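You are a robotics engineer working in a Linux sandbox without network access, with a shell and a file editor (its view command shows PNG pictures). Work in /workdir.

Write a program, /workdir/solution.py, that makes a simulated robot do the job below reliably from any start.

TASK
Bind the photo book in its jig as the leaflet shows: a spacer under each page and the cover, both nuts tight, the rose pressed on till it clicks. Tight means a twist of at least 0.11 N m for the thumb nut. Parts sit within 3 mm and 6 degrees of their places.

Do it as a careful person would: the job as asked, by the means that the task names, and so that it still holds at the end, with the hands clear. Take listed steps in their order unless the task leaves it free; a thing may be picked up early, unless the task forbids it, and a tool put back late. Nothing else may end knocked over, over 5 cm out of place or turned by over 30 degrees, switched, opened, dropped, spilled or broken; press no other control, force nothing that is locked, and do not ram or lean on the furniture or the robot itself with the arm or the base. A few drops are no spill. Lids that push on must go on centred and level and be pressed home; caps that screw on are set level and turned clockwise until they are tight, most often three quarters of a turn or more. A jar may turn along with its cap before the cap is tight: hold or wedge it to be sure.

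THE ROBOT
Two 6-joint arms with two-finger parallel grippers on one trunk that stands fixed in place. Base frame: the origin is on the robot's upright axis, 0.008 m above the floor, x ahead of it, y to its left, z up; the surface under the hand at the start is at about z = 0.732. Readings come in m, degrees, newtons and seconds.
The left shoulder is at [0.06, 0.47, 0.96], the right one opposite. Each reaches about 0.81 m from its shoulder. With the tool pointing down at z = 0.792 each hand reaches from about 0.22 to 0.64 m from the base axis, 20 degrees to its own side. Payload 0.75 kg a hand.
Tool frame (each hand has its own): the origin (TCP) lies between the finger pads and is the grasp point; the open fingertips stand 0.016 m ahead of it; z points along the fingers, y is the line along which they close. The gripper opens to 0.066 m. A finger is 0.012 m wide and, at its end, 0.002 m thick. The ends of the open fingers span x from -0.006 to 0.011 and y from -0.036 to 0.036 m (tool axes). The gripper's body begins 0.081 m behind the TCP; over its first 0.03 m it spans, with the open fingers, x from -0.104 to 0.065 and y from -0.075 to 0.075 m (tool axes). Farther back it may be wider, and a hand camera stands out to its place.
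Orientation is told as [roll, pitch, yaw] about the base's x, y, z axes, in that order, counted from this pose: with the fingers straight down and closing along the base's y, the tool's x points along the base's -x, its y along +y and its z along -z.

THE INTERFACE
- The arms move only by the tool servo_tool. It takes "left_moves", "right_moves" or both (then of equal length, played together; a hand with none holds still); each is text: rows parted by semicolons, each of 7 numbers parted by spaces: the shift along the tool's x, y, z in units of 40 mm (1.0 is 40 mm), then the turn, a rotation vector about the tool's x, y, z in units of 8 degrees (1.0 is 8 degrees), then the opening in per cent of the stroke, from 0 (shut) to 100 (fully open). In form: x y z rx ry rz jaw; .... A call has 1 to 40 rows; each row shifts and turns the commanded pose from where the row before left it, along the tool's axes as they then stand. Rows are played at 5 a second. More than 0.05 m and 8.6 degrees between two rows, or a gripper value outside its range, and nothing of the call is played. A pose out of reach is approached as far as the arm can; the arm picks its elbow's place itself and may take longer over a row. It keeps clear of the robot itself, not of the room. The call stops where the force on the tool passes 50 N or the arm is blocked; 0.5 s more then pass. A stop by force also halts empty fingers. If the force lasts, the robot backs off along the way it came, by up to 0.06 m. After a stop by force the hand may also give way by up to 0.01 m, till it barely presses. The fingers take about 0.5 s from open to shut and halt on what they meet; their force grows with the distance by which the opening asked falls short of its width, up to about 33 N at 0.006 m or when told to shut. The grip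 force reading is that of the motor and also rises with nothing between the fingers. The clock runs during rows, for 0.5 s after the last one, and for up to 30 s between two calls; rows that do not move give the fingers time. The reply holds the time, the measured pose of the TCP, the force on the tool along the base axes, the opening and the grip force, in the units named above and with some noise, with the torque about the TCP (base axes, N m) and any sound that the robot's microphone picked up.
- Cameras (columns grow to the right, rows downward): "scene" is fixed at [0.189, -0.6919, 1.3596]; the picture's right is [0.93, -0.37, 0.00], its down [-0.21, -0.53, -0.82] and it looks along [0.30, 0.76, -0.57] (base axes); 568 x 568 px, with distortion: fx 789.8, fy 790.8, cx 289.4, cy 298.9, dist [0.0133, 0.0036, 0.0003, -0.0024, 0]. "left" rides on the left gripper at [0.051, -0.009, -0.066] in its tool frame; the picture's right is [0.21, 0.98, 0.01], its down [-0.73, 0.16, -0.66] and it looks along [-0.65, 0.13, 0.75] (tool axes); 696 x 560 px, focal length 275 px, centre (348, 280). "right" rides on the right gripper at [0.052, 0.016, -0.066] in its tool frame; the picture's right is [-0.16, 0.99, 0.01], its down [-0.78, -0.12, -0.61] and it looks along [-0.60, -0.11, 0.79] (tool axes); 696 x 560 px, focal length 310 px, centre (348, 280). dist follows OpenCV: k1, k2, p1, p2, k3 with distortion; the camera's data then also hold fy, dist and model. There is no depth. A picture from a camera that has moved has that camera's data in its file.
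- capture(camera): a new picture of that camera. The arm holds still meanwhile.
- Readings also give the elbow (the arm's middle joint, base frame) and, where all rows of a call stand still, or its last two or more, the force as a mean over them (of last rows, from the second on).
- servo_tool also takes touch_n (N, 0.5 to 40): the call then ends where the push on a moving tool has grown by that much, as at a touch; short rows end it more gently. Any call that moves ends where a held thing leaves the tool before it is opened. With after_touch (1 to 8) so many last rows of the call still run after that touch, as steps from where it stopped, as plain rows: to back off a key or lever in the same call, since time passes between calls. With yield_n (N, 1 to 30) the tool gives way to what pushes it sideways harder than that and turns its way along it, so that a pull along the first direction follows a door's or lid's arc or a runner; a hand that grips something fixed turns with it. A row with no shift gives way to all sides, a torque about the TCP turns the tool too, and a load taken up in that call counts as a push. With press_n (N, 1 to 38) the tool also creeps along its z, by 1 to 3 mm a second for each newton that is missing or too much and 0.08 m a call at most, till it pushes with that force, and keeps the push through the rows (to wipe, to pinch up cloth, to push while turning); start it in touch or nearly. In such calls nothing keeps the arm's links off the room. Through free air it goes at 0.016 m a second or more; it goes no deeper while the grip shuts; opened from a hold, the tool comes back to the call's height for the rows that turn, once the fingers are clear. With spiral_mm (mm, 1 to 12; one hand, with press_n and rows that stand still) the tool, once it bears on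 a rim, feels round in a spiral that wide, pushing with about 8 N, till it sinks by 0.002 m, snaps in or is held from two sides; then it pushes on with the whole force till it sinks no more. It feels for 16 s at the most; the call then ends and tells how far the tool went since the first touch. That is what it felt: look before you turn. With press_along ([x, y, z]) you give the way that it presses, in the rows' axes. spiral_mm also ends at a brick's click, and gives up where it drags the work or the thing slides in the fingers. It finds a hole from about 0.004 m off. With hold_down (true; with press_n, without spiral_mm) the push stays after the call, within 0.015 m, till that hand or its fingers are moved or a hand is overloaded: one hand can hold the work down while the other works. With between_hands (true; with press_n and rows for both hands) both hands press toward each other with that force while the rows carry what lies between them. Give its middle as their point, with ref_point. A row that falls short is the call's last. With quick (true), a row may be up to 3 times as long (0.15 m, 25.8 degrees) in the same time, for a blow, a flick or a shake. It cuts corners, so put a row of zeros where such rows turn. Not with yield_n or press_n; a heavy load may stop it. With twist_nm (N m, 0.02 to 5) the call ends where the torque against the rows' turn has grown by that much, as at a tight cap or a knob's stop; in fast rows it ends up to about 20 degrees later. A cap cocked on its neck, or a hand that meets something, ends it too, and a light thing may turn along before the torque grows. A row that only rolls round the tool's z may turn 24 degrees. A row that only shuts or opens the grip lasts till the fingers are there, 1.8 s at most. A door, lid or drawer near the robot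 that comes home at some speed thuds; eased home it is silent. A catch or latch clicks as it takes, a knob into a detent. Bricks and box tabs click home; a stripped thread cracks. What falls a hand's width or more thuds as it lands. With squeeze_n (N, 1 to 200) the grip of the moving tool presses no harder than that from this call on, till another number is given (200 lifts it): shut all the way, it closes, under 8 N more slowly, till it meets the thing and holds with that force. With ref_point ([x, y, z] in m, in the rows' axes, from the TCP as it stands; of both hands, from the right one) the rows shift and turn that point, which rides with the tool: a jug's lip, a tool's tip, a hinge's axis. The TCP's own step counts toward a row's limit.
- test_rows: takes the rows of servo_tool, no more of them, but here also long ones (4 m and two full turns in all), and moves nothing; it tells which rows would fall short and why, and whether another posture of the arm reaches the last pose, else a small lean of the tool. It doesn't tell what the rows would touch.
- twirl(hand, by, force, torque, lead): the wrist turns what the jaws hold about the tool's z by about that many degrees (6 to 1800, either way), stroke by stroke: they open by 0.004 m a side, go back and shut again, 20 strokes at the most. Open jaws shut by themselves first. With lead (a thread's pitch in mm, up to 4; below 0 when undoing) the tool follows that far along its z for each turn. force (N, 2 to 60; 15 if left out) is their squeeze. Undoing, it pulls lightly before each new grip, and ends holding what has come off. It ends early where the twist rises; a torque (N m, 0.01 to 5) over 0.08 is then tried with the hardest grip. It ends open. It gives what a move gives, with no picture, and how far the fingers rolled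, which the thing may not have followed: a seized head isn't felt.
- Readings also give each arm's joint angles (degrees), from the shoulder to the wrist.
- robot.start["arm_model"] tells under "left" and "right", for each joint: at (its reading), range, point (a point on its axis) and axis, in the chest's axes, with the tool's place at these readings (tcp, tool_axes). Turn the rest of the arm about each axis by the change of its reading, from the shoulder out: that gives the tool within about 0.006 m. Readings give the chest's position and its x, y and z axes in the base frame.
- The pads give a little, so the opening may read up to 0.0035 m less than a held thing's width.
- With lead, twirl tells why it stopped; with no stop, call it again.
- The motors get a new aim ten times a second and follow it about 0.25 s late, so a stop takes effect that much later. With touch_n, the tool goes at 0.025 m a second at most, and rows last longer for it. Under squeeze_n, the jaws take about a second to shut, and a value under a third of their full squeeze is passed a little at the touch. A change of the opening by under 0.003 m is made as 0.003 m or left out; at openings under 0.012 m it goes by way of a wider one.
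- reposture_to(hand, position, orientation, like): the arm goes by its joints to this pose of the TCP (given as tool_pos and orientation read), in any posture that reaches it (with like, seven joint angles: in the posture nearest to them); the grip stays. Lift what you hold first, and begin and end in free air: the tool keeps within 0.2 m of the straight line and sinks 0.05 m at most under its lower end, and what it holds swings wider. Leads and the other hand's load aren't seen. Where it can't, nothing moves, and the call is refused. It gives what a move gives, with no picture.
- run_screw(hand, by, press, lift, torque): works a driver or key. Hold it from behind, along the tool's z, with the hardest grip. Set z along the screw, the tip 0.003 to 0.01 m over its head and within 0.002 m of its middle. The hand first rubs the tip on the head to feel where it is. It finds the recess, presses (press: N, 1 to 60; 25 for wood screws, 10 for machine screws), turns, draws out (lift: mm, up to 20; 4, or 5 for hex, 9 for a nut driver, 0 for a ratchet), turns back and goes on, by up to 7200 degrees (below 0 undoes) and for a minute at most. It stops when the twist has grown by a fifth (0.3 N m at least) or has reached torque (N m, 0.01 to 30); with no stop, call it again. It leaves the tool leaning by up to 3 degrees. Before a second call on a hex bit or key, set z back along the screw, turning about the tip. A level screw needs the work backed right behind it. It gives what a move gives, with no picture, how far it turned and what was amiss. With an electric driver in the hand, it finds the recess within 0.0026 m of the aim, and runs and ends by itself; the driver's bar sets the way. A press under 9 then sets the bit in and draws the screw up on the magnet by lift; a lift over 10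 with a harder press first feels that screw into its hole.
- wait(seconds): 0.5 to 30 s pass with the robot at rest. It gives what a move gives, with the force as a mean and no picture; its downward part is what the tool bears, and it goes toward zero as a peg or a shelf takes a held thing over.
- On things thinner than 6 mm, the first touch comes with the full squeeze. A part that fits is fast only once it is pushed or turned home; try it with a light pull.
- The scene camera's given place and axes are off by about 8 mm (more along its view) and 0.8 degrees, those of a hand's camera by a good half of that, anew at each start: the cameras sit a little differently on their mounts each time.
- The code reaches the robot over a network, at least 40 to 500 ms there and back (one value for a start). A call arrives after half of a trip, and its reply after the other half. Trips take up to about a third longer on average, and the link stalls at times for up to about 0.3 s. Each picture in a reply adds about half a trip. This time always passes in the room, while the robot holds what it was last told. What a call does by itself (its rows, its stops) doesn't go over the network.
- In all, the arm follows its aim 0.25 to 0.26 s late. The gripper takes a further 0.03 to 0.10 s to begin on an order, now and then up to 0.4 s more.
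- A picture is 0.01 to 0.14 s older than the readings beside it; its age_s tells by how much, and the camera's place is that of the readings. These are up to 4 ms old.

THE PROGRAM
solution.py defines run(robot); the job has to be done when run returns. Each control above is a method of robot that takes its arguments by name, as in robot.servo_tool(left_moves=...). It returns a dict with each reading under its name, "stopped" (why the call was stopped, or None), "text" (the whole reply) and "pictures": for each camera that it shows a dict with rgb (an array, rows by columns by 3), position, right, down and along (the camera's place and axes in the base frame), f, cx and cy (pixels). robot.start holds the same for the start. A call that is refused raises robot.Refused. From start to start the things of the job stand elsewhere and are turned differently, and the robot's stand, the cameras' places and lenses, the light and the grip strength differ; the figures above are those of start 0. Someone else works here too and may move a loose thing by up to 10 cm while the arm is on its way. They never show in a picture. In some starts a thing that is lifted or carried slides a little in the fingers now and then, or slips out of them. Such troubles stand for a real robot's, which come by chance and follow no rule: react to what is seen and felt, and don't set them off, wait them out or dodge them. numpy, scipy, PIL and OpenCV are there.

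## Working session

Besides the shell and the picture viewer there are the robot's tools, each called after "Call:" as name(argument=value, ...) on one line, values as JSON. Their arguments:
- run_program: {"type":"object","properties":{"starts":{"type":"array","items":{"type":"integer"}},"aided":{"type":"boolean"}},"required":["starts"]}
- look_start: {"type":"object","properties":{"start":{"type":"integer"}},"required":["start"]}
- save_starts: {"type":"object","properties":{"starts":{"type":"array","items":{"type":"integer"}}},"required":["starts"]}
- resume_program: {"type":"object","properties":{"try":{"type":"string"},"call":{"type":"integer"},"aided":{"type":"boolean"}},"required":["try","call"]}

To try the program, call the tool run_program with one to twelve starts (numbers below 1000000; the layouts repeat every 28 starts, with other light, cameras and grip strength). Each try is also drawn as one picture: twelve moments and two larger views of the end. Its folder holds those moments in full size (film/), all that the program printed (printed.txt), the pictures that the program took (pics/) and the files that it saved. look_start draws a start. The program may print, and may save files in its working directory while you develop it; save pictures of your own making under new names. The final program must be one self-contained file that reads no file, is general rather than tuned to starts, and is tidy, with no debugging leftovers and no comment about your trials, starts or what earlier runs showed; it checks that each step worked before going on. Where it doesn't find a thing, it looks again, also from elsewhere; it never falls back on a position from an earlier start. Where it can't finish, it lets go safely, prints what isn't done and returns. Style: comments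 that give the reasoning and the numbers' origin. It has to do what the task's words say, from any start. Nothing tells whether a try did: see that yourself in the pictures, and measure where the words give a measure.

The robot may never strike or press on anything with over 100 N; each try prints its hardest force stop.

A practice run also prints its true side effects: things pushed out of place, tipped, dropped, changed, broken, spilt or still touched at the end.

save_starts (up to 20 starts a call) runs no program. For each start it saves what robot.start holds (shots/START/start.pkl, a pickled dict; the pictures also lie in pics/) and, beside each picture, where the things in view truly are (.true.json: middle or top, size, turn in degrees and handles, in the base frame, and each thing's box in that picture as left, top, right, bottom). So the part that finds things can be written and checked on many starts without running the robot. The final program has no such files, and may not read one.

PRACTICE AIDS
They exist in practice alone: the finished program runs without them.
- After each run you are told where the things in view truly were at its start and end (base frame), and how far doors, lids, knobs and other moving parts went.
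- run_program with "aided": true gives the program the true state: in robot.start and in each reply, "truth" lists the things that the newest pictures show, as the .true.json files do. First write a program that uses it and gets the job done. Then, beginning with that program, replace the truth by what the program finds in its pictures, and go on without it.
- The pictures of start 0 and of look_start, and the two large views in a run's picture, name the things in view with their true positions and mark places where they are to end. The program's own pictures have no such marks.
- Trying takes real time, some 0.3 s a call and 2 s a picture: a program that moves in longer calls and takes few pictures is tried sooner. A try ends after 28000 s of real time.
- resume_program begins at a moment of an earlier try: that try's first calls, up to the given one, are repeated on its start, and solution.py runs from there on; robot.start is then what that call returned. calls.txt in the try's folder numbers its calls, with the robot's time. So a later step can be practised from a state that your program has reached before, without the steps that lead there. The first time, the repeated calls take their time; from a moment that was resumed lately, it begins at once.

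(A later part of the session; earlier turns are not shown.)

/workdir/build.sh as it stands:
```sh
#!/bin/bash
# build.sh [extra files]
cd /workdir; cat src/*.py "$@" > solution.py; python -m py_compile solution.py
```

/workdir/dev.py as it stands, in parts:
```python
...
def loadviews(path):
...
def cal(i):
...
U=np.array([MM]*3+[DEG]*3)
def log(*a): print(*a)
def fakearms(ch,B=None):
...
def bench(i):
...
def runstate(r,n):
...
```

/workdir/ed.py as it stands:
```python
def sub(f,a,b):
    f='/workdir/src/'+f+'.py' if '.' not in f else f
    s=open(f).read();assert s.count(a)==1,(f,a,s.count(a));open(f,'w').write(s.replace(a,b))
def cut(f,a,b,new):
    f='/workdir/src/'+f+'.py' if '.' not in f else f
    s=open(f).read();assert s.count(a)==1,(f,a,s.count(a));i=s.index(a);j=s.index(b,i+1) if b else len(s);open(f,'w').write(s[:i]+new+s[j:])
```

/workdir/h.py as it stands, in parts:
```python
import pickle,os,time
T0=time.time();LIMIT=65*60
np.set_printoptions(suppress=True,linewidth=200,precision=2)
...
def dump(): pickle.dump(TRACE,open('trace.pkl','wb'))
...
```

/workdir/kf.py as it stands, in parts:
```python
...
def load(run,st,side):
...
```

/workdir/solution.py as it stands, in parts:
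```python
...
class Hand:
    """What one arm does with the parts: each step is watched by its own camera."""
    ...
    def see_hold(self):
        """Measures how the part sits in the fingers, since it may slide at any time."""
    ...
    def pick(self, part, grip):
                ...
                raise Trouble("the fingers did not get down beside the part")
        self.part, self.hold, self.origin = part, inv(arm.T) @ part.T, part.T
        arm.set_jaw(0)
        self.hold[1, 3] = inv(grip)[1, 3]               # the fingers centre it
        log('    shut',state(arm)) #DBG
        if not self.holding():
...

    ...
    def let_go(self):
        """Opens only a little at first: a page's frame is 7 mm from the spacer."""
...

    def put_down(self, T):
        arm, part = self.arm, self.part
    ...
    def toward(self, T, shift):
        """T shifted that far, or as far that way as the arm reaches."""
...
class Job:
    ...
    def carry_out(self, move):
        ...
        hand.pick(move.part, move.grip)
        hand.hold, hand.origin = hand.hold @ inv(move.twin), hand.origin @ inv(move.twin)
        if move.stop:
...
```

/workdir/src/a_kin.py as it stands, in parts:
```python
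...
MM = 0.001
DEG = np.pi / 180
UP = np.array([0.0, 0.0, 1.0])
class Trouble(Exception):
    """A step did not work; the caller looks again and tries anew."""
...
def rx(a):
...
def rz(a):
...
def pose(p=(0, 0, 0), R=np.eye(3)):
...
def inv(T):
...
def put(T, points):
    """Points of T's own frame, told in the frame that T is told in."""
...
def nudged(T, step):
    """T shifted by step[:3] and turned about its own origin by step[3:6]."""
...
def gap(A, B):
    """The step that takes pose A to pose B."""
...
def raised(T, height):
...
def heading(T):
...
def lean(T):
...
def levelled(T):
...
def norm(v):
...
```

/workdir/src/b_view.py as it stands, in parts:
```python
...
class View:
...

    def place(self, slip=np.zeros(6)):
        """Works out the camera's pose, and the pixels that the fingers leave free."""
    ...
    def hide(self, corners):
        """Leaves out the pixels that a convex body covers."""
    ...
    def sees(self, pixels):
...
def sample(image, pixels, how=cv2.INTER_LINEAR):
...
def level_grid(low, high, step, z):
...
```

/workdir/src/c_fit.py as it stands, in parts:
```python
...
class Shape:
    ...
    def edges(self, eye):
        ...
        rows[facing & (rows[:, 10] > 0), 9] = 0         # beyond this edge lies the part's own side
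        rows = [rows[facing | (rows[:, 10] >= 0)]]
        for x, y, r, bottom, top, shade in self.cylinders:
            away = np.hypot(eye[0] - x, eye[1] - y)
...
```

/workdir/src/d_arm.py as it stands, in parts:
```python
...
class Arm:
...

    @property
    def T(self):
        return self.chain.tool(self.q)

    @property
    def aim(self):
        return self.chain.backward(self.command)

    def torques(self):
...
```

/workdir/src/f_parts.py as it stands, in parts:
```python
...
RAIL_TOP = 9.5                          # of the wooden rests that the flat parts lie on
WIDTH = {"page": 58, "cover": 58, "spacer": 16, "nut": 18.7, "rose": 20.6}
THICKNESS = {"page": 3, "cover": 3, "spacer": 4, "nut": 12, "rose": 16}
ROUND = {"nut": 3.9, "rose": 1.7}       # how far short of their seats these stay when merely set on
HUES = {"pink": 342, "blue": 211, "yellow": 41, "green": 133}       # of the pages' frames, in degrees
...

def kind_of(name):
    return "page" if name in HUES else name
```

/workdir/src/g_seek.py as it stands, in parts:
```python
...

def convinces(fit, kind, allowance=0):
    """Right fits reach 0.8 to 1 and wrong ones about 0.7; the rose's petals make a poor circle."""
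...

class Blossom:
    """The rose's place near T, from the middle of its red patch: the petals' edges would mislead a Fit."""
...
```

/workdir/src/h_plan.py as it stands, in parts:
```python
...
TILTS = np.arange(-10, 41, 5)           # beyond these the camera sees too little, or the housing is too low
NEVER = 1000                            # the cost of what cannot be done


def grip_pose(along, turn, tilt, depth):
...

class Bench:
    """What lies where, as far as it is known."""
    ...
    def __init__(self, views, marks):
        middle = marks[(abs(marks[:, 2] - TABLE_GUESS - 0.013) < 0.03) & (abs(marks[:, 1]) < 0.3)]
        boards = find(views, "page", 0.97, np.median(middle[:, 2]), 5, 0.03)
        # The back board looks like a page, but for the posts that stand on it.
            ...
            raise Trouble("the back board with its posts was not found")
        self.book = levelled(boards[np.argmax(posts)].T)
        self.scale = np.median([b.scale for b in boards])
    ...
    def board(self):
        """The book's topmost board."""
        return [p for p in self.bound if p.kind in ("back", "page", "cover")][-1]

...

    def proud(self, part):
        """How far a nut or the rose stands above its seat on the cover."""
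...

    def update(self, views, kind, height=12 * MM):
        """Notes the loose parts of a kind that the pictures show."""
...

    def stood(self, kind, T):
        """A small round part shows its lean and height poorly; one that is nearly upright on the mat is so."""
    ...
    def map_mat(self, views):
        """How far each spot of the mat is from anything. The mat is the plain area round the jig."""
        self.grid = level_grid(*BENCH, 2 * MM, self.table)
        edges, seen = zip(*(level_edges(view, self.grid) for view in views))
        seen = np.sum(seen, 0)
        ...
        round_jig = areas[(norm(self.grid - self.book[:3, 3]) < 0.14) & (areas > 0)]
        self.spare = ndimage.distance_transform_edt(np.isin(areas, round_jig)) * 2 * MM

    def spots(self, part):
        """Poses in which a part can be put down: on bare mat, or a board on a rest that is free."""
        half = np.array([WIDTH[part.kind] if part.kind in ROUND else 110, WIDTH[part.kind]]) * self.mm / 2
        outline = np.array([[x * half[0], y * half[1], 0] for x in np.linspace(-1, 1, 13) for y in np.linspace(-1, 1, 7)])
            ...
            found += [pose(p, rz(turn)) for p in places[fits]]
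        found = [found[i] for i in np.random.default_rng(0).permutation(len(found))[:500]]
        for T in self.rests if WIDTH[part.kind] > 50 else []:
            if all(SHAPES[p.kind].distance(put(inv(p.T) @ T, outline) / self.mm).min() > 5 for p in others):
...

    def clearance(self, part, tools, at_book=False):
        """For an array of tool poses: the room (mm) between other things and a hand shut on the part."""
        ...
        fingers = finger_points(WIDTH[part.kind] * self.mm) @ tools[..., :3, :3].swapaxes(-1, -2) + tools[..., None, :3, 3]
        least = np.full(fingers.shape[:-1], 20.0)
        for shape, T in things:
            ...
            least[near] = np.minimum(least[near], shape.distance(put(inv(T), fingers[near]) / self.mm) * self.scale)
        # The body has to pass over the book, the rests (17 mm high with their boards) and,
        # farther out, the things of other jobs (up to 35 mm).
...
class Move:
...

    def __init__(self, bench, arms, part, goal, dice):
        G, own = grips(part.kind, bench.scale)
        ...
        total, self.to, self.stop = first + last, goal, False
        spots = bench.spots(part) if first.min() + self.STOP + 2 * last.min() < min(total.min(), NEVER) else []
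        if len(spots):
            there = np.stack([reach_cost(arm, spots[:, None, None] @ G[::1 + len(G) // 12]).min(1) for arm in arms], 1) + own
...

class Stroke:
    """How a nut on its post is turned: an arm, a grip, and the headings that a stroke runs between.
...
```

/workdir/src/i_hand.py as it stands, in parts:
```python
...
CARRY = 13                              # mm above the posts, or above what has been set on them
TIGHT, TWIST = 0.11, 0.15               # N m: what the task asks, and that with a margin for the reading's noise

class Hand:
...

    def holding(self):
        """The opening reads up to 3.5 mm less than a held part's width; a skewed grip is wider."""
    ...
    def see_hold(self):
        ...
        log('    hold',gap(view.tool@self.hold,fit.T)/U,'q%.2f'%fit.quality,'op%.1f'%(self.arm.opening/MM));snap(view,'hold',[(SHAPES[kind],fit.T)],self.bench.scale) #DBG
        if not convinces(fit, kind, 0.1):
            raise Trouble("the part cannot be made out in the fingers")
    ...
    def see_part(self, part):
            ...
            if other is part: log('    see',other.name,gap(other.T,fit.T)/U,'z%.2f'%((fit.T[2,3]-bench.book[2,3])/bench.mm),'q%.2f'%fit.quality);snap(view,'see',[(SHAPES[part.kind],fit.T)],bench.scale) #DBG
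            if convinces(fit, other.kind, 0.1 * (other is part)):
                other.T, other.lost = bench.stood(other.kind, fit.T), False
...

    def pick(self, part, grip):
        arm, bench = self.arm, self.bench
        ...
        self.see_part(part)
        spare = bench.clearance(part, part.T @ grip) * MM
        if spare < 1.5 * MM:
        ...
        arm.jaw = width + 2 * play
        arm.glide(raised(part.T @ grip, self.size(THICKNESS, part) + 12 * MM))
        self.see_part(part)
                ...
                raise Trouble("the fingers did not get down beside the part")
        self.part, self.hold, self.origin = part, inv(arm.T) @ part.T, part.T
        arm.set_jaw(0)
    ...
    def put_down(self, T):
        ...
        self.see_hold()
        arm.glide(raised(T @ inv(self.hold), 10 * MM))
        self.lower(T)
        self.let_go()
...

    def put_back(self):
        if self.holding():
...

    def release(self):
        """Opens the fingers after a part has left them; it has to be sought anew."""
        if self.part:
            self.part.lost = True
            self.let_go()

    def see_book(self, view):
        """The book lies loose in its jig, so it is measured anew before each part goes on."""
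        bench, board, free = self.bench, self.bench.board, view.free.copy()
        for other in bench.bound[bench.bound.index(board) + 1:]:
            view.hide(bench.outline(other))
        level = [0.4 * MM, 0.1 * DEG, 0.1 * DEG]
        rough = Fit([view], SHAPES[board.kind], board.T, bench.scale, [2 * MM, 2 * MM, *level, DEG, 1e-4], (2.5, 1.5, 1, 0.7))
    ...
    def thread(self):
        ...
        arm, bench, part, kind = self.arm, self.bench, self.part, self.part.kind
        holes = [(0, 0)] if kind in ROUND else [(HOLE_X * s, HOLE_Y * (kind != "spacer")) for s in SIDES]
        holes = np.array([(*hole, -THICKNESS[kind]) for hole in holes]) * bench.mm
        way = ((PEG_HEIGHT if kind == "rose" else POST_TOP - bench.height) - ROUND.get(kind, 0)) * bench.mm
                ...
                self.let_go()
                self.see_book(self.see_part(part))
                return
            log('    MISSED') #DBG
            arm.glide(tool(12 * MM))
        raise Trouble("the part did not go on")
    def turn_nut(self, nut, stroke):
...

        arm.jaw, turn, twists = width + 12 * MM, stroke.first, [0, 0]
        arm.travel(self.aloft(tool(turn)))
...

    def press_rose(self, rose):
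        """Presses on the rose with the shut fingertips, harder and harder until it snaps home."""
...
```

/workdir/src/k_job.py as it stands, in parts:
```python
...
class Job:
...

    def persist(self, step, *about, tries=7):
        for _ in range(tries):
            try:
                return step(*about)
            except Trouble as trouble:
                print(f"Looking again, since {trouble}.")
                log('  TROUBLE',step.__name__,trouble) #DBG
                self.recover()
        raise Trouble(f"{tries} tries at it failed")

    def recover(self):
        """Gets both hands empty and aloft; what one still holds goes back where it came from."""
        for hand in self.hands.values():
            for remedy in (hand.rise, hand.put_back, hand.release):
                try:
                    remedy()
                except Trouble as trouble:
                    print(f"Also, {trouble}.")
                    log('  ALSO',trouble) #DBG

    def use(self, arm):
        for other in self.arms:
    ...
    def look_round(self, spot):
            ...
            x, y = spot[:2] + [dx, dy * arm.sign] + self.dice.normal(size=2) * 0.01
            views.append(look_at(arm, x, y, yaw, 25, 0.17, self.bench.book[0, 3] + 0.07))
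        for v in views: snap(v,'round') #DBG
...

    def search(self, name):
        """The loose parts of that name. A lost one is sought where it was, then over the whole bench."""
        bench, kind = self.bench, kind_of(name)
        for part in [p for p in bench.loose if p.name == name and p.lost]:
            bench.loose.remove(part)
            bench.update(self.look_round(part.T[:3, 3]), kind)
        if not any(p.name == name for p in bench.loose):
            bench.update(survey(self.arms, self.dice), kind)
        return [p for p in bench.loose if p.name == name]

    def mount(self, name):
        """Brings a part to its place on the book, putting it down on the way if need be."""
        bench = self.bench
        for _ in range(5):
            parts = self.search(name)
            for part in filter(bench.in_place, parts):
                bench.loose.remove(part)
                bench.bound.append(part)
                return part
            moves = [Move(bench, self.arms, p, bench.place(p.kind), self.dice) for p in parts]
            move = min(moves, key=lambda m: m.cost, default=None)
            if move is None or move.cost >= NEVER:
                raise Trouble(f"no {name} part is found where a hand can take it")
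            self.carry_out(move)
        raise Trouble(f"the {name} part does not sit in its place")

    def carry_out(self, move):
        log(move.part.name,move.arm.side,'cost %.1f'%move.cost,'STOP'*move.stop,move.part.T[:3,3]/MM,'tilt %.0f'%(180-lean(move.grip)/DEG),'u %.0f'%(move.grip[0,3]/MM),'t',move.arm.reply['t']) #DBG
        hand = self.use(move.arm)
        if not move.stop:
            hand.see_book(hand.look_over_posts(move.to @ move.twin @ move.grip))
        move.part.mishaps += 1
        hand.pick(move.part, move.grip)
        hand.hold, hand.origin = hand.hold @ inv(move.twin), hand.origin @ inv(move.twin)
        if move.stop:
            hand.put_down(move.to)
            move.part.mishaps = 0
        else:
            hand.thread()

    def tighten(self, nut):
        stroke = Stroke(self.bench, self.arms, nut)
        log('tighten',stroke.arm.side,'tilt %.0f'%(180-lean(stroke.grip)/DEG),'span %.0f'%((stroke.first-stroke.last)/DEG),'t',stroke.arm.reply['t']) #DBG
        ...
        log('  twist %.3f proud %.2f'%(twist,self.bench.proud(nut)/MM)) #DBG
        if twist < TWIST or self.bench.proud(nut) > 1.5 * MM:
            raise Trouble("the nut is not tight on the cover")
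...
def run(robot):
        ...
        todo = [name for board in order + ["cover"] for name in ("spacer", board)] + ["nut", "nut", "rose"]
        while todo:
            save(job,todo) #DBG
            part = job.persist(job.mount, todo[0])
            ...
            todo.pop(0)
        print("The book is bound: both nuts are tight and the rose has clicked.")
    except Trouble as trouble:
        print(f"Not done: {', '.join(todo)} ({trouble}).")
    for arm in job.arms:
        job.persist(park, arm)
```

```bash
cd /workdir && cat > t.py <<'E'
from ed import *
sub('c_fit','''        rows = [rows[facing | (rows[:, 10] >= 0)]]
''','''        grazing = eye[2] < 0.2 * norm(eye)
        rows = [rows[facing & (rows[:, 10] != 0) if grazing else facing | (rows[:, 10] >= 0)]]
''')
cut('g_seek','def convinces','class Blossom','''# Over several pictures, right fits reach a quality of 0.85 to 1 and wrong ones about 0.7.
# A leaning spacer shows fewer edges, and the rose's petals make a poor circle.
LEAST_QUALITY = {"page": 0.74, "cover": 0.76, "spacer": 0.74, "nut": 0.78, "rose": 0.58}


def find(views, kind, scale, z, count, doubt, guesses=(), scale_doubt=1e-4):
    """Named fits of up to count parts of a kind that lie about at height z, or near a guessed pose.

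    doubt(T) is what an unlikely pose takes off a fit's quality.
    """
    turns = [0] if kind in ROUND else np.arange(0, 180, 3) if kind == "spacer" else np.arange(0, 360, 4)
    starts = [(T[:3, 3] + UP, T) for T in guesses] + sightings(views, SHAPES[kind], scale, z, np.array(turns) * DEG)[:120]
    rolls = [0, 55, -55] if kind == "spacer" else [0]           # a strip may lean on its long edge
    spread = np.array([3 * MM, 2 * MM, 2 * MM, (20 if kind == "spacer" else 4) * DEG, 4 * DEG, 2 * DEG])
    fits = []
    for roll, (eye, T) in product(rolls, starts):
        sure = [f for f in fits if f.merit > 0.08]
        if len(sure) >= count:
            break
        ray = (T[:3, 3] - eye) / norm(T[:3, 3] - eye)
        near = nearest(views, T)
        if len(near) < 2 or any(norm(np.cross(f.T[:3, 3] - eye, ray)) < 8 * MM for f in sure):
            continue
        T = settle(near, SHAPES[kind], T @ pose(R=rx(roll * DEG)), scale, spread, ray * 7 * MM)
        fit = Fit(near, SHAPES[kind], T, scale, [5 * MM] * 3 + [6 * DEG] * 3 + [scale_doubt], (2, 1.5, 1, 0.7))
        fit.name = name_by_colour(kind, *tint(near, kind, fit.T, scale))
        if kind == "rose":
            fit.T = Blossom(near, levelled(fit.T), scale, 3 * spread).T
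        fit.merit = fit.quality - LEAST_QUALITY[kind] - doubt(fit.T)
        rivals = [f for f in fits if overlap(kind, f.T, fit.T)]
        if fit.name and fit.merit > max([0] + [f.merit for f in rivals]):
            fits = [f for f in fits if f not in rivals] + [fit]
    return sorted(fits, key=lambda f: -f.merit)[:count]


''')
sub('f_parts','''def kind_of(name):
    return "page" if name in HUES else name


''','''def kind_of(name):
    return "page" if name in HUES else name


def overlap(kind, A, B):
    """Whether two poses are too near each other to be two parts of a kind. In the book, these are 7 mm apart."""
    return np.all(abs((inv(A) @ B)[:3, 3]) < np.array([LENGTH[kind] / 2, WIDTH[kind] * 0.7, THICKNESS[kind] + 1]) * MM)
''')
cut('f_parts','WIDTH = {','ROUND = {','''LENGTH = {"back": 110, "page": 110, "cover": 110, "spacer": 110, "nut": 18.7, "rose": 20.6}
WIDTH = {"back": 58, "page": 58, "cover": 58, "spacer": 16, "nut": 18.7, "rose": 20.6}
THICKNESS = {"back": 3, "page": 3, "cover": 3, "spacer": 4, "nut": 12, "rose": 16}
BOARDS = ("back", "page", "cover")
''')
sub('f_parts','''

def kind_of''','''
    @property
    def leans(self):
        """On a long edge, so steeply that a finger would meet the mat before the part."""
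        return self.kind == "spacer" and abs(self.T[2, 1]) > np.sin(17 * DEG)


def kind_of''')
# ---- plan
sub('h_plan','np.median(middle[:, 2]), 5, 0.03)','np.median(middle[:, 2]), 5, lambda T: 0, scale_doubt=0.03)')
cut('h_plan','        self.book = levelled(boards','    def at(','''        self.book = self.seat = levelled(boards[np.argmax(posts)].T)
        self.scale = np.median([b.scale for b in boards])
        self.mm = MM * self.scale
        self.table = self.book[2, 3] - 3 * self.mm
        self.bound, self.loose = [Part("back", self.book)], []
        self.grid = level_grid(*BENCH, 2 * MM, self.table)
        self.spare = self.map_mat(views)
        for kind in self.COUNTS:
            self.update(views, kind)
        self.from_rails = self.map_rails(views)
        self.rests = [p.T for p in self.loose if p.kind in BOARDS and lean(p.T) < 3 * DEG]

''')
sub('h_plan','if p.kind in ("back", "page", "cover")]','if p.kind in BOARDS]')
cut('h_plan','    def update(self','    def stood','''    def book_seated(self):
        """The book has about 1.5 mm of play in the jig; on one of the jig's corners it leans by 3 degrees or more."""
        off = gap(self.seat, self.book)
        return norm(off[:2]) < 4 * MM and abs(off[2]) < 2.5 * MM and lean(self.book) < 2 * DEG and abs(off[5]) < 3 * DEG

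    def with_stack(self, names):
        """A copy of the bench as it will be once these parts are on the book."""
        future = deepcopy(self)
        future.loose = [p for p in self.loose if p.kind in ROUND]
        for name in names:
            future.bound.append(Part(name, future.place(kind_of(name))))
        return future

    def update(self, views, kind, height=12 * MM, guesses=()):
        """Notes the loose parts of a kind that the pictures show at about that height above the mat."""
        def doubt(T):
            """Other jobs' things lie off the mat; and but on the book, a part rests on the mat or a rail."""
            foot = (put(T, SHAPES[kind].rows[:, :3] * [1, 1, 0] * self.mm - UP * THICKNESS[kind] * self.mm)[:, 2].min() - self.table) / MM
            highest = 50 if norm(gap(self.book, T)[:2]) < 0.07 else 4 if lean(T) > 17 * DEG else 15
            ring = T[:3, 3] + [far * rz(a)[0] for a in range(12) for far in (0.03, 0.06)]
            return 0.3 * (not -6 < foot < highest) + 0.15 * (np.mean(self.read(self.spare, ring) > 0) < 0.1 and kind in ROUND)

        alike = [p for p in self.bound if p.kind == kind or (p.kind, kind) == ("back", "page")]
        left = self.COUNTS[kind] - sum(p.kind == kind for p in alike)
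        fits = find(views, kind, self.scale, self.table + height, left,
                    lambda T: 1 if any(overlap(kind, p.T, T) for p in alike) else doubt(T), guesses)
        for fit in fits[::-1]:
            unique = self.COUNTS.get(fit.name, 1) == 1
            self.loose = [p for p in self.loose if p.name != fit.name or not (unique or overlap(kind, p.T, fit.T))]
            self.loose.append(Part(fit.name, self.stood(kind, fit.T)))

''')
sub('h_plan','''        self.grid = level_grid(*BENCH, 2 * MM, self.table)
        edges, seen''','''        edges, seen''')
cut('h_plan','        self.spare = ndimage.distance','    def spots','''        return ndimage.distance_transform_edt(np.isin(areas, round_jig)) * 2 * MM

    def map_rails(self, views):
        """How far each spot is from the rests, whose wood is much redder than the mat."""
        wood = count = 0
        for view in views:
            pixels = view.pixels(self.grid + UP * RAIL_TOP * MM)
            seen = view.sees(pixels) & (norm(view.T[:3, 3] - self.grid) < 2 * (view.T[2, 3] - self.table))
            warmth, mat = np.log(sample(view.rgb, pixels) + 8.0) @ [1, 0, -1], seen & (self.spare > 8 * MM)
            if mat.any():
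                wood, count = wood + (seen & (warmth > np.median(warmth[mat]) + 0.25)), count + seen
        wood = (wood > 0.6 * count) & (self.distances(JIG, self.book) > 6)
        for part in self.loose + self.bound:
            wood &= self.distances(SHAPES[part.kind], part.T) > (8 if part.kind in ROUND else 3)
        # The gaps where spacers hide the rails are closed.
        wood = ndimage.distance_transform_edt(ndimage.distance_transform_edt(~wood) < 12) >= 12
        return ndimage.distance_transform_edt(~wood) * 2 * MM - MM

    def distances(self, shape, T):
        """How far (mm) each spot of the mat is from a shape."""
        return shape.distance(put(inv(levelled(T)), self.grid) / self.mm)

    def read(self, chart, points):
        """A map's values under these points."""
        return ndimage.map_coordinates(chart, np.moveaxis((points - self.grid[0, 0]) / (2 * MM), -1, 0)[:2], order=0)

''')
cut('h_plan','        half = np.array([WIDTH','        found = [found[i]','''        half = np.array([LENGTH[part.kind], WIDTH[part.kind]]) * self.mm / 2
        outline = np.array([[x * half[0], y * half[1], 0] for x in np.linspace(-1, 1, 13) for y in np.linspace(-1, 1, 7)])
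        places = self.grid[::5, ::5][self.spare[::5, ::5] > max(half[1], 22 * MM)] + UP * THICKNESS[part.kind] * self.mm
        free = self.spare > 4 * MM
        others = [p for p in self.loose if p is not part]
        for other in others:
            free &= self.distances(SHAPES[other.kind], other.T) > 10
        found = []
        for turn in [0] if part.kind in ROUND else np.arange(0, 180 if part.kind == "spacer" else 360, 15) * DEG:
            found += [pose(p, rz(turn)) for p in places[self.read(free, places[:, None] + outline @ rz(turn).T).all(1)]]
''')
sub('h_plan','for T in self.rests if WIDTH[part.kind] > 50 else []:','for T in self.rests if part.kind in BOARDS else []:')
cut('h_plan','    def clearance(self','        least = np.full','''    def clearance(self, part, tools, at_book=False, opening=None):
        """For an array of tool poses: the room (mm) between other things and a hand that is shut on the part."""
        things = [(SHAPES[p.kind], p.T) for p in self.loose + ([] if at_book else self.bound) if p is not part]
        things.append((JIG, self.seat))
        fingers = finger_points(WIDTH[part.kind] * self.mm if opening is None else opening)
        fingers = fingers @ tools[..., :3, :3].swapaxes(-1, -2) + tools[..., None, :3, 3]
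''')
sub('h_plan','''        # The body has to pass''','''        # Rails, and whatever held the fingers up before, are not known well enough to forbid a grip.
        height = (fingers[..., 2] - self.table) / MM
        beside_rails = (height < RAIL_TOP + 2) & (height.min(-1, keepdims=True) < RAIL_TOP - 2)
        vague = [np.where(beside_rails, self.read(self.from_rails, fingers), 1)] + [norm(fingers - s) / 2 for s in part.snags]
        least = np.minimum(least, np.maximum(np.min(vague, 0) / MM, TIGHTEST))
        # The body has to pass''')
sub('h_plan','''# the cost of what cannot be done
''','''# the cost of what cannot be done
TIGHTEST = 2.8                          # mm beside a finger: twice what the hand can be set to, and a little
''')
sub('h_plan','''class Bench:''','''def room_cost(spare):
    return np.where(spare < TIGHTEST, NEVER, np.maximum(7 - spare, 0) ** 3 / 4)


class Bench:''')
cut('h_plan','    def __init__(self, bench, arms, part, goal, dice):','        spots = bench.spots','''    def __init__(self, bench, arms, part, goal, dice, must_stop=False):
        G, own = grips(part.kind, bench.scale)
        whole_book = part in bench.bound
        if whole_book:                  # it is taken by its lowest page
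            G = raised(G, -max(bench.height - 7, 0) * bench.mm)

        def costs(T):
            table = np.array([reach_cost(arm, T @ G) for arm in arms])
            usable = table.min(0) < NEVER
            table[:, usable] += room_cost(bench.clearance(part, T @ G[usable], T is goal or whole_book))
            return table

        taking, leaving = costs(part.T) + NEVER * part.leans, costs(goal)
        first = taking.min(1) + own + dice.random((len(arms), len(own))) * 2 * part.mishaps     # vary what failed
        last = leaving.min(1) + own
        total, self.to, self.stop = first + last + NEVER * must_stop, goal, False
''')
sub('h_plan','''        spots = bench.spots(part) if first.min() + self.STOP + 2 * last.min() < min(total.min(), NEVER) else []
''','''        may_pay = first.min() + self.STOP + 2 * last.min() < min(total.min(), NEVER)
        spots = bench.spots(part) if may_pay and not whole_book else []
''')
sub('h_plan','''class Stroke:''','''class Shove:
    """How a spacer that no grip fits is freed: an arm, the hand's first pose, and its shift.

    One that leans on a rail is pinched by an end and drawn off it. One that lies against a
    neighbour is pushed lengthwise with the fingertips, until its end stands out by two fingers' width.
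    """

    def __init__(self, bench, arms, part):
        self.part, self.opening = part, (24 if part.leans else 3) * MM
        level = levelled(part.T @ pose(-UP * THICKNESS["spacer"] / 2 * bench.mm))
        level[2, 3] = bench.table
        ways = []
        for end, turn, tilt in product(SIDES, (0, np.pi), TILTS[:7] * DEG):
            if part.leans:
                tool = level @ grip_pose(end * 44 * bench.mm, turn, tilt, -2 * MM)
                shift, later = level[:3, 1] * -np.sign(part.T[2, 1]) * 14 * MM, 0
            else:
                top = put(part.T, [end * 55 * bench.mm, 0, 0])[2] - bench.table
                tool = level @ grip_pose(end * (55 * bench.mm + 13 * MM), turn, tilt, -max(top - 8 * MM, MM))
                shift = level[:3, 0] * -end * 32 * MM
                ends = np.array([grip_pose(x * bench.mm, 0, 0, 3 * MM) for x in (-46, 46)])
                later = room_cost(bench.clearance(part, pose(shift * 0.75) @ part.T @ ends)).min()
            tools = np.array([pose(share * shift) @ tool for share in (0, 0.5, 1)])
            cost = later + room_cost(bench.clearance(part, tools, opening=self.opening).min() + 2) + (tilt / (10 * DEG)) ** 2
            ways += [(cost + reach_cost(arm, tools).max(), arm, tool, shift) for arm in arms]
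        self.cost, self.arm, self.tool, self.shift = min(ways, key=lambda w: w[0])
        self.cost += 2 * Move.STOP


class Stroke:''')
E
python t.py && cat > t3.py <<'E'
from dev import *
def plan(B,A,show=print):
    o='';names=['spacer','pink','spacer','blue','spacer','yellow','spacer','green','spacer','cover','nut','nut','rose'];dice=np.random.default_rng(0)
    F=B.with_stack(names[:11])
    for p in F.loose:
        c=Move(F,A,p,F.place(p.kind),dice).cost
        if c>40: m=Move(B,A,p,F.place(p.kind),dice,True);o+=' early(%.0f)%s%.0f'%(c,p.name[0],m.cost);p.T=m.to
    for name in names:
        k=kind_of(name);goal=B.place(k);o+=' '+name[0]
        for n in range(5):
            ms=[Move(B,A,p,goal,dice) for p in B.loose if p.name==name]
            if not ms: o+='?';break
            m=min(ms,key=lambda m:m.cost)
            if k=='spacer' and m.cost>40:
                s=min([Shove(B,A,p) for p in B.loose if p.name==name],key=lambda m:m.cost);o+='(%.0f)shove%s%.0f t%.0f '%(m.cost,s.arm.side[0].upper(),s.cost,180-lean(s.tool)/DEG)
                s.part.T=pose(s.shift*.75)@s.part.T
                if s.part.leans: s.part.T=levelled(pose(s.shift*.5)@s.part.T);s.part.T[2,3]=B.table+.004
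                continue
            o+='%s%.0f'%(m.arm.side[0].upper(),m.cost)
            if m.stop and m.cost<NEVER: m.part.T=m.to@m.twin;o+='>'
            else: B.loose.remove(m.part);break
        B.bound.append(Part(name,goal))
    return o
if __name__=='__main__':
  for i in map(int,sys.argv[2:]):
    t=time.time()
    if sys.argv[1]=='new':
        ch,V,X=cal(i);B=Bench(V,X)
        pickle.dump(dict(B.__dict__,loose=[(p.name,p.T) for p in B.loose],bound=[(p.name,p.T) for p in B.bound],errors=[c.errors for c in ch]),open(f'cal/bench{i}.pkl','wb'))
    else: ch,V=loadviews(f'cal/{i}.pkl');B=bench(i)
    print(f'{i:2d} {len(B.loose)} %.0fs'%(time.time()-t),plan(B,fakearms(ch)),flush=True)
E
python t3.py new $(seq 0 2 17) > o1 2>&1 & python t3.py new $(seq 1 2 17) > o2 2>&1; wait; sort -n o1 o2
```

```text
 0 13 10s  sR0 pR0 sR0 bL0 sR0 yL0 sR0 gR0 sL7 cL2 nR1 nR8 rR12
 1 13 10s  sL0 pR2 sL4 bR14>R2 sL5 yL0 s(1000)shoveR24 t0 L7 gL0 sL0 cL0 nR4 nL0 rR8
 2 13 9s  sL0 pL0 sL0 bR2 sL0 yL0 sL0 gR2 sL0 cR1 nR5 nL16 rL2
 3 13 9s  sR0 pL0 sL0 bR0 sR0 yR0 sL0 gL0 s(2000)shoveR27 t0 R0 cL0 nR1 nR6 rL0
 4 13 9s  sR0 pL0 sR0 bR0 sR0 yL0 sL0 gL0 sL0 cR0 nR0 nR7 rR1
 5 13 9s  sL0 pR0 sL0 bL0 sL0 yR0 sL0 gL0 sR2 cL0 nR2 nR6 rL0
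 6 13 9s  sR2 pL0 sL1 bL0 sR3 yR0 sL20>R1 gL0 sL1 cR0 nR2 nR11 rR3
 7 13 9s  sL0 pL0 sL0 bL0 sL0 yR12>L0 sL0 gL0 sL0 cL0 nL1 nL16 rL2
 8 13 10s  sL11 pL3 sR18>L6 bR4 sR11 yR5 sL29>L5 gL2 sL6 cL1 nR8 nL4 rL5
 9 13 9s  sR0 pR0 sR0 bR0 sR0 yL0 s(47)shoveR27 t0 R4 gL0 sR0 cL0 nR0 nR10 rR2
10 13 12s  sR0 pR48>R0 sR0 bR0 sR0 yR0 s(1000)shoveR24 t0 R3 gR2 sR0 cL13>R1 nR1 nR10 rR0
11 13 15s  sR0 pR0 sR0 bR0 sR0 yL17>R0 sR0 gL12>R0 sR0 cR0 nR0 nR0 rR5
12 13 11s  sL0 pR19>R7 sL0 bL0 sL0 yL2 sL0 gL0 sL1 cL0 nR7 nR19 rR8
13 13 26s  sR0 pL121>L0 sR0 bL0 sR0 yR0 sR0 gR0 s(2000)shoveL27 t0 L19 cL0 nR0 nL4 rR0
14 13 11s  sR0 pL0 sL0 bR0 sR0 yR0 sR0 gL0 sL0 cL0 nL4 nR6 rR2
15 13 10s  sR0 pR0 sR0 bL12>R0 sR0 yL9 sR0 gR0 sR0 cR0 nR0 nR0 rR6
16 13 11s  early(1002)n29 sL1 pR22>R10 sL2 bL19 sL3 yR7 sL5 gL0 sR24>L0 cL0 nR7 nL17 rR6
17 13 10s  sL0 pL0 sL0 bL0 sL0 yL0 sL0 gL0 sL0 cR0 nL1 nR11 rL4
```

```bash
cd /workdir && cat > t.py <<'E'
from ed import *
sub('h_plan','other.T) > 10','other.T) > (22 if part.kind in ROUND else 10)')
cut('h_plan','        for fit in fits[::-1]:','    def stood','''        for fit in fits[::-1]:
            unique = self.COUNTS.get(fit.name, 1) == 1
            known = [p for p in self.loose if p.name == fit.name and (unique or overlap(kind, p.T, fit.T))]
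            part = known[0] if known else Part(fit.name, fit.T)
            part.T, part.lost = self.stood(kind, fit.T), False
            self.loose = [p for p in self.loose if p not in known] + [part]

''')
sub('h_plan','return norm(off[:2]) < 4 * MM and abs(off[2]) < 2.5 * MM and lean(self.book) < 2 * DEG and abs(off[5]) < 3 * DEG','return norm(off[:2]) < 7 * MM and off[2] < 3.5 * MM and lean(self.book) < 2 * DEG and abs(off[5]) < 5 * DEG')
sub('h_plan','''    def proud(self''','''    def bind(self, part):
        """Counts a part as one of the book's. A flat one's height follows from the stack, better than from a picture."""
        if part.kind not in ROUND:
            part.T = pose([*part.T[:2, 3], self.place(part.kind)[2, 3]], rz(heading(part.T)))
        self.loose.remove(part)
        self.bound.append(part)

    def proud(self''')
sub('i_hand','TIGHT, TWIST = 0.11, 0.15               # N m: what the task asks, and that with a margin for the reading\'s noise',
 'TIGHT = 0.11                            # N m, as the task asks\nTWIST_DOUBT = 0.02                      # N m: the scatter of a mean of three twist readings')
sub('i_hand','if not convinces(fit, kind, 0.1):','if fit.quality < LEAST_QUALITY[kind] - 0.12:')
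sub('i_hand','if convinces(fit, other.kind, 0.1 * (other is part)):','if fit.quality > LEAST_QUALITY[other.kind] + (-0.08 if other is part else 0.08):')
cut('i_hand','''        arm.glide(raised(part.T @ grip, self.size(THICKNESS''','''        self.part, self.hold, self.origin''','''        depth = -put(grip, TIPS)[:, 2].min()
        arm.glide(raised(part.T @ grip, depth + 13 * MM))
        self.see_part(part)
        # The heights are good to about a millimetre, so what holds the fingers up may also be the mat.
        leeway = (3 if depth > 4 * MM else 1.5) * MM + len(part.snags) * 0.3 * MM
        if self.reach_down(part.T @ grip, depth + 3 * MM, play / 3) > leeway:
            part.snags += list(put(arm.T, [TIPS.mean(0) + [0, side * arm.opening / 2, 0] for side in SIDES]))
            raise Trouble("the fingers did not get down beside the part")
''')
sub('i_hand','spare = bench.clearance(part, part.T @ grip) * MM','spare = bench.clearance(part, part.T @ grip, part in bench.bound) * MM')
sub('i_hand','''    def pick(self''','''    def reach_down(self, T, height, within):
        """Lowers the fingers to T from exactly above it. Returns how far they stay short."""
        self.arm.home_in(raised(T, height), within, TIPS)
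        self.arm.home_in(T, 2.5 * MM, TIPS, 6, 0.7 * MM)
        return self.arm.T[2, 3] - T[2, 3]

    def shove(self, plan):
        arm, part = self.arm, plan.part

        def along(share, height=0):
            return pose(share * plan.shift + height * UP) @ plan.tool

        arm.jaw, part.lost = plan.opening, True
        arm.travel(self.aloft(plan.tool))
        arm.glide(along(0, 20 * MM))
        if self.reach_down(plan.tool, 17 * MM, MM) > 5 * MM:
            part.snags.append(put(arm.T, TIPS.mean(0)))
            raise Trouble("the fingers did not get down to the spacer")
        if part.leans:
            arm.set_jaw(0)
            arm.glide(along(1), learn=False)
            # If it was pinched by its faces it now stands on its edge, and a finger brushes it over.
            arm.set_jaw(plan.opening)
            arm.glide(along(1, 8 * MM))
            arm.glide(along(2.2, 8 * MM))
        else:
            arm.glide(along(1), learn=False)
            arm.glide(along(0.8, 2 * MM))
        part.T = pose(plan.shift * 0.75) @ part.T
        self.rise()

    def pick(self''')
cut('i_hand','''        arm.glide(raised(T @ inv(self.hold), 10 * MM))''','''        self.lower(T)''','''        arm.glide(raised(T @ inv(self.hold), 13 * MM))
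        arm.home_in(raised(T @ inv(self.hold), 11 * MM), (0.7 if part in self.bench.bound else 3) * MM, put(self.hold, self.holes()))
''')
sub('i_hand','''    def holding(self''','''    def holes(self):
        """The mouths of the held part's holes, in its own frame."""
        kind = self.part.kind
        holes = [(0, 0)] if kind in ROUND else [(HOLE_X * s, HOLE_Y * (kind != "spacer")) for s in SIDES]
        return np.array([(*hole, -THICKNESS[kind]) for hole in holes]) * self.bench.mm

    def holding(self''')
cut('i_hand','''        holes = [(0, 0)] if kind in ROUND else [(HOLE_X * s, HOLE_Y * (kind != "spacer")) for s in SIDES]
        holes = np''','        way = (','        holes = self.holes()\n')
cut('i_hand','    def put_back(self','    def see_book','''    def release(self):
        """Opens fingers that carry nothing. A part that has left them has to be sought anew."""
        if self.part and not self.holding():
            self.part.T, self.part.lost, self.part = self.arm.T @ self.hold, True, None
        if self.part is None and self.arm.jaw == 0:
            self.arm.set_jaw(self.arm.opening + 6 * MM)

    def put_back(self):
        if self.part:
            self.put_down(self.origin)

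''')
sub('i_hand','''        for other in bench.bound[bench.bound.index(board) + 1:]:
            view.hide(bench.outline(other))
''','''        bench.hide_all_above(board, view)
''')
sub('h_plan','''    def place(self''','''    def hide_all_above(self, part, view):
        for other in self.bound[self.bound.index(part) + 1:]:
            view.hide(self.outline(other))

    def place(self''')
sub('i_hand','''                self.see_book(self.see_part(part))
                return
''','''                self.see_book(self.see_part(part))
                part.lost = not bench.in_place(part)
                return
''')
cut('i_hand','        arm.jaw, turn, twists = ','    def press_rose','''        def tight():
            return np.mean(twists[-3:]) > TIGHT + 3 * TWIST_DOUBT or twists[-1] > 3 * TIGHT

        arm.jaw, twists, book_seen = width + 12 * MM, [0, 0, 0], False
        arm.travel(self.aloft(tool(stroke.first)))
        self.see_part(nut)
        arm.glide(raised(tool(stroke.first), 2 * MM))
        # The thread takes five turns; beyond eight something is amiss.
        for _ in range(int(8 * 360 * DEG / (stroke.first - stroke.last)) + 4):
            turn, seen_before = stroke.first, book_seen
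            book_seen = self.see_book(self.see_part(nut))
            if seen_before and not book_seen:
                raise Trouble("the book does not lie as it did")
            arm.home_in(tool(turn), 0.8 * MM, middle, 7)
            level = arm.T[2, 3] - tool(turn)[2, 3]
            if not -2.3 * MM < level < 4 * MM:          # the tips would scrape the cover, or barely hold
                arm.glide(raised(tool(turn), 2 * MM))
                continue
            arm.set_jaw(0)
            if abs(arm.opening - width) > 4 * MM:
                raise Trouble("the fingers did not close on the nut")
            L=[];n0=len(twists) #DBG
            while turn > stroke.last + 3 * DEG and not tight():
                off, snug = gap(raised(tool(turn), level), arm.T), max(twists[-3:]) > 0.07
                if snug and norm(off[:2]) > 2 * MM and turn < stroke.first:
                    break               # the pads are rolling off the nut
                if off[2] > 2.5 * MM:
                    break               # lifted by 6 mm, the book would leave its jig
                # So the hand aims a little low and bears down. Small errors are left alone, so that
                # joints which need not turn stay still.
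                force = 2.5 + np.clip(off[2] / MM, -1, 2)
                kept = np.r_[off[:2] * (1 if norm(off[:2]) < MM else 0.3), level - MM, np.clip(off[3:5], -0.7 * DEG, 0.7 * DEG), 0]
                left = turn - stroke.last
                step = left / np.ceil(left / ((9 if snug else 25) * DEG))
                arm.follow([arm.posture(nudged(tool(turn - s * step), kept)) for s in (0.2, 0.5, 0.8, 1)], False, force)
                turn -= step
                twists.append(arm.twist())
                L.append(gap(raised(tool(turn),level),arm.T)[:5]/U[:5]) #DBG
            L and log('    stroke',np.round(np.array(twists[n0:])*100).astype(int),'lv%.1f'%(level/MM),'lo',np.min(L,0).round(1),'hi',np.max(L,0).round(1),'op%.1f'%(arm.opening/MM),'proud %.1f'%(bench.proud(nut)/MM)) #DBG
            arm.set_jaw(width + 12 * MM)
            if tight():
                break
            back = stroke.first - turn
            arm.follow([arm.posture(raised(tool(turn + s * back), MM)) for s in eased(back / (9 * DEG))])
        self.rise()
        self.see_book(self.see_part(nut))
        return TIGHT + 3 * TWIST_DOUBT if tight() else ndimage.uniform_filter1d(twists, 6).max()

''')
cut('k_job','    def persist','    def use','''    def persist(self, step, *about, tries=7):
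        for _ in range(tries):
            try:
                return step(*about)
            except (Trouble, np.linalg.LinAlgError) as trouble:
                print(f"Looking again, since {trouble}.")
                log('  TROUBLE',step.__name__,trouble) #DBG
                self.recover()
        raise Trouble(f"{tries} tries at it failed")

    def recover(self):
        """Gets both hands empty and aloft; what one still holds goes back where it came from."""
        for hand in self.hands.values():
            for remedy in (hand.release, hand.rise, hand.put_back) * 2:
                try:
                    remedy()
                except Trouble as trouble:
                    print(f"Also, {trouble}.")
                    log('  ALSO',trouble) #DBG

''')
sub('k_job','''            views.append(look_at(arm, x, y, yaw, 25, 0.17, self.bench.book[0, 3] + 0.07))''','''            views.append(look_at(arm, x, y, yaw, 25, 0.17 + self.bench.table - TABLE_GUESS, self.bench.book[0, 3] + 0.07))''')
cut('k_job','    def search','    def carry_out','''    def search(self, name):
        """The loose parts of that name. A lost one is sought where it was, then over the whole bench."""
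        bench = self.bench

        def parts():
            return [p for p in bench.loose if p.name == name]

        def seek(views):
            for height in {12, bench.height + 12}:      # on a rest or the mat, or fallen on the book
                bench.update(views, kind_of(name), height * MM, [p.T for p in parts()])

        for part in parts():
            if part.lost:
                seek(self.inspect() if norm(gap(bench.book, part.T)[:2]) < 0.06 else self.look_round(part.T[:3, 3]))
        bench.loose = [p for p in bench.loose if not (p.lost and p.name == name)]
        if not parts():
            seek(survey(self.arms, self.dice))
        return parts()

    def inspect(self):
        """Pictures of the book from several sides. If they show it out of its jig, it is first put back."""
        bench, board = self.bench, self.bench.board
        for _ in range(4):
            views = self.look_round(board.T[:3, 3])
            of_board = deepcopy(views)
            for view in of_board:
                bench.hide_all_above(board, view)
            fit = refit(of_board, board.kind, board.T, bench.scale, [3, 3, 2, 2, 2, 6])
            log('  inspect',gap(board.T,fit.T)/U,'q%.2f'%fit.quality,'seat',gap(bench.seat,fit.T@inv(board.T)@bench.book)/U) #DBG
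            if fit.quality < LEAST_QUALITY["page"]:
                return views            # a loose part covers it
            bench.shift_book(fit.T @ inv(board.T) @ bench.book)
            if bench.book_seated():
                bench.shift_book(levelled(bench.book))
                return views
            move = Move(bench, self.arms, board, bench.seat @ inv(bench.book) @ board.T, self.dice)
            log('  RESEAT cost %.1f'%move.cost) #DBG
            hand = self.use(move.arm)
            hand.pick(board, move.grip)
            hand.origin = move.to
            hand.put_back()
        raise Trouble("the book does not go back into its jig")

    def clear_ground(self, stack):
        """Fetches a nut or the rose from behind the jig, where the stack would later bar the way."""
        future = self.bench.with_stack(stack)
        for name in ROUND:
            for part in self.search(name):
                if Move(future, self.arms, part, future.place(name), self.dice).cost > AWKWARD:
                    move = Move(self.bench, self.arms, part, future.place(name), self.dice, must_stop=True)
                    if move.cost < NEVER:
                        self.carry_out(move)

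    def loosen(self, spacers):
        """Shoves one of the spacers, if that promises more than gripping it as it lies."""
        for spacer in spacers:
            spacer.lost = True          # they may have shifted as their neighbours were taken
        plan = min((Shove(self.bench, self.arms, p) for p in self.search("spacer")), key=lambda s: s.cost, default=None)
        if plan is None or plan.cost >= NEVER:
            raise Trouble("no spacer can be shoved free")
        log('shove',plan.arm.side,'cost %.1f'%plan.cost,plan.part.leans,plan.part.T[:3,3]/MM,plan.shift/MM) #DBG
        self.use(plan.arm).shove(plan)

    def mount(self, name):
        """Brings a part to its place on the book, putting it down on the way if need be."""
        bench = self.bench
        for _ in range(6):
            parts = self.search(name)
            for part in filter(bench.in_place, parts):
                bench.bind(part)
                return part
            if not parts:
                raise Trouble(f"no {name} part is to be seen")
            move = min((Move(bench, self.arms, p, bench.place(p.kind), self.dice) for p in parts), key=lambda m: m.cost)
            if name == "spacer" and move.cost > AWKWARD and any(Shove(bench, self.arms, p).cost < min(move.cost, NEVER) for p in parts):
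                self.loosen(parts)
            elif move.cost < NEVER:
                self.carry_out(move)
            else:
                move.part.lost = True
                raise Trouble(f"no hand can take the {name} part as it seems to lie")
        raise Trouble(f"the {name} part does not sit in its place")

''')
sub('k_job','''        if not move.stop:
            hand.see_book(hand.look_over_posts(move.to @ move.twin @ move.grip))
''','''        if not move.stop and not hand.see_book(hand.look_over_posts(move.to @ move.twin @ move.grip)):
            self.inspect()
            self.use(move.arm)
''')
sub('k_job','''        stroke = Stroke(self.bench''','''        self.inspect()
        stroke = Stroke(self.bench''')
sub('k_job','if twist < TWIST or self.bench.proud(nut) > 1.5 * MM:','if twist < TIGHT + TWIST_DOUBT or self.bench.proud(nut) > 2 * MM:')
sub('k_job','''        while todo:
''','''        job.persist(job.clear_ground, todo[:-2])
        while todo:
''')
sub('k_job','''        print("The book is bound''','''        job.persist(job.inspect)
        print("The book is bound''')
sub('k_job','''    for arm in job.arms:
        job.persist(park, arm)''','''    for arm in job.arms:
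        try:
            park(arm)
        except Trouble as trouble:
            print(f"Not parked: {trouble}.")
''')
sub('h_plan','''TIGHTEST = ''','''AWKWARD = 40                            # the cost of a move that is likely to fail
TIGHTEST = ''')
E
python t.py; grep -n convinces src/*.py; cat > t.py <<'E'
from dev import *
for r in sorted(glob.glob('runs/031*')):
    n=len(glob.glob(r+'/at*.pkl'))
    if n:
        Bs=[runstate(r[5:],k)[0] for k in range(n)];G=np.array([gap(Bs[0].book,B.book)/U for B in Bs]);print(r,G.min(0)[[0,1,2,5]],G.max(0)[[0,1,2,5]],np.round([(p.T[2,3]-Bs[-1].book[2,3])/Bs[0].mm for p in Bs[-1].bound],1))
E
python t.py
```

```text
runs/031_start0 [-1.42 -1.   -0.41 -0.67] [0.55 1.07 0.16 0.35] [ 0.   4.2  7.2 11.2 14.4 18.2 21.5 24.9 28.4 31.2 35.  46.8]
runs/031_start11 [-0.59 -0.34 -0.64 -0.46] [0.68 0.47 0.   0.65] [ 0.   6.1  7.  10.3 14.  17.3 20.9 24.1 27.7 31.  35.  47.1 47.2]
runs/031_start12 [-0.97 -0.57 -0.61 -0.05] [0.4  1.06 0.   0.21] [ 0.   5.   7.1 10.6 14.4 18.1 21.5 24.9 28.7 32.1 35.2 47.2]
runs/031_start15 [-0.96 -1.07 -0.86 -0.46] [0.68 0.34 0.07 0.46] [ 0.   6.2  7.2 10.4 14.3 17.4 21.6 24.8 28.6 32.2 35.3 46.9 46.6]
runs/031_start16 [-1.78 -2.36  0.   -0.53] [0.   0.74 0.92 0.2 ] [-0.   4.4  6.8 10.  13.4 16.6 20.7 23.1 27.7]
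runs/031_start17 [-1.65 -0.37 -0.29 -0.11] [0.16 0.55 0.16 0.36] [ 0.   5.2  7.  10.3 13.8 17.5 20.9 24.4 28.3 31.7 34.7]
runs/031_start42 [-0.67 -0.44 -0.01 -0.57] [0.64 0.89 0.56 0.36] [ 0.   3.3  6.7  9.5 13.7 16.9 20.6 24.  27.8 31.1 34.4 46.6 46.1]
runs/031_start5 [-0.68 -0.21 -0.48 -0.69] [0.4  0.62 0.38 0.2 ] [ 0.   4.4  7.3 10.7 14.5 18.2 21.3 24.6 28.3 31.  35.  45.9]
runs/031_start8 [-0.85 -0.9   0.   -1.14] [0.47 0.94 1.24 0.58] [-0.   2.7  6.6  9.8 13.5 16.7 20.9 24.1 28.2 31.2 34.9 45.3]
```

```bash
cd /workdir && cat > t.py <<'E'
from ed import *
cut('i_hand','    def put_down(self','    def release','''    def put_down(self, T, measure=True):
        arm, part = self.arm, self.part
        arm.travel(self.aloft(T @ inv(self.hold)))
        if measure:
            self.see_hold()
        above = raised(T @ inv(self.hold), 12 * MM)
        arm.glide(above)
        arm.home_in(above, (0.7 if part in self.bench.bound else 3) * MM, put(self.hold, self.holes()))
        self.lower(T)
        self.let_go()
        self.see_part(part)

''')
sub('i_hand','''        if self.part:
            self.put_down(self.origin)
''','''        """Lets go just where the part was taken, which is in reach however it has slid."""
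        if self.part:
            place, self.hold = self.taken
            self.put_down(place, measure=False)
''')
sub('i_hand','''        self.part, self.hold, self.origin = part, inv(arm.T) @ part.T, part.T
        arm.set_jaw(0)
        self.hold[1, 3] = inv(grip)[1, 3]               # the fingers centre it
''','''        self.part, self.hold = part, inv(arm.T) @ part.T
        self.hold[1, 3] = inv(grip)[1, 3]               # the fingers centre it
        self.taken = part.T, self.hold
        arm.set_jaw(0)
''')
sub('k_job','hand.hold, hand.origin = hand.hold @ inv(move.twin), hand.origin @ inv(move.twin)','hand.hold = hand.hold @ inv(move.twin)')
sub('h.py','LIMIT=65*60','LIMIT=130*60')
open('h.py','a').write('''
import fcntl,ctypes
def trim(): ctypes.CDLL('libc.so.6').malloc_trim(0)
_calibrate=calibrate
def calibrate(*a):
    with open('/workdir/cal.lock','w') as f:
        fcntl.flock(f,fcntl.LOCK_EX)
        try: return _calibrate(*a)
        finally: trim()
_save=save
def save(*a): _save(*a);trim()
''')
E
python t.py; cat > inj.py <<'E'

# dev fault injection
PLAN={4:{'shift':{0:.07,1:.09,2:.02,3:.025,9:.05,10:.08,12:.06}},
      11:{'drop':{0:0,1:0,2:.5,3:.4,9:0,10:0,11:.4,12:0}},
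      15:{'lift':1}}
INJ={}
_keep=keep
def keep(job,views):
    _keep(job,views);B=job.bench
    def d(i):
        b=pickle.load(open(f'/workdir/cal/bench{i}.pkl','rb'));return norm(b['book'][:2,3]-B.book[:2,3])+np.mean([min(norm(T[:2,3]-p.T[:2,3]) for n,T in b['loose'] if n==p.name) for p in B.loose])
    i=min(range(18),key=d);INJ.update(PLAN.get(i,{}));log('LAYOUT',i,'%.3f'%d(i),INJ)
_pick=Hand.pick
def pick(self,part,grip):
    n=len(self.bench.bound)-1;B=self.bench
    if n in INJ.get('shift',{}):
        far=INJ['shift'].pop(n);c=[pose(far*rz(a)[0])@part.T for a in range(1,13)]
        part.T=min(c,key=lambda T:reach_cost(self.arm,T@grip)>3);log('INJECT shift',far)
    _pick(self,part,grip)
    if n in INJ.get('drop',{}) and part not in B.bound:
        s=INJ['drop'].pop(n);log('INJECT drop',s)
        if s: self.arm.travel(self.toward(self.arm.T,s*(B.book-part.T)[:3,3]*[1,1,0]))
        self.arm.set_jaw(self.arm.opening+8*MM);self.arm.set_jaw(0)
Hand.pick=pick
_see_book=Hand.see_book
def see_book(self,view):
    B=self.bench;a=self.arm;nut=B.bound[-1]
    if INJ.get('lift') and nut.kind=='nut' and not hasattr(nut,'done') and self.part is None and a.opening<40*MM and B.proud(nut)<3.3*MM:
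        nut.done=1;log('INJECT lift');T=a.T;a.set_jaw(0);a.glide(raised(T,9*MM));k=len(B.bound)-11
        a.glide(nudged(T,np.array([.002*k,.003,.006,0,0,-.1*k])));a.set_jaw(31*MM);return False
    return _see_book(self,view)
Hand.see_book=see_book
E
./build.sh h.py inj.py && python -m pyflakes solution.py 2>/dev/null | head; cat fake.py | head -30; rm -f STOP
```

```text
import solution as S,pickle,numpy as np
class F:
    start=pickle.load(open('shots/0/start.pkl','rb'))
    def servo_tool(s,**k): return s.start
    def capture(s,**k): return {}
pickle.dump=lambda *a:0
S.print=lambda *a:0
S.run(F())
for x,y,yaw,t,h in S.VIEWS:
    q=S.view('right',(x,-y),yaw,t,h);print(np.degrees(q).round(),S.fk('right',q)[0].round(3))
```

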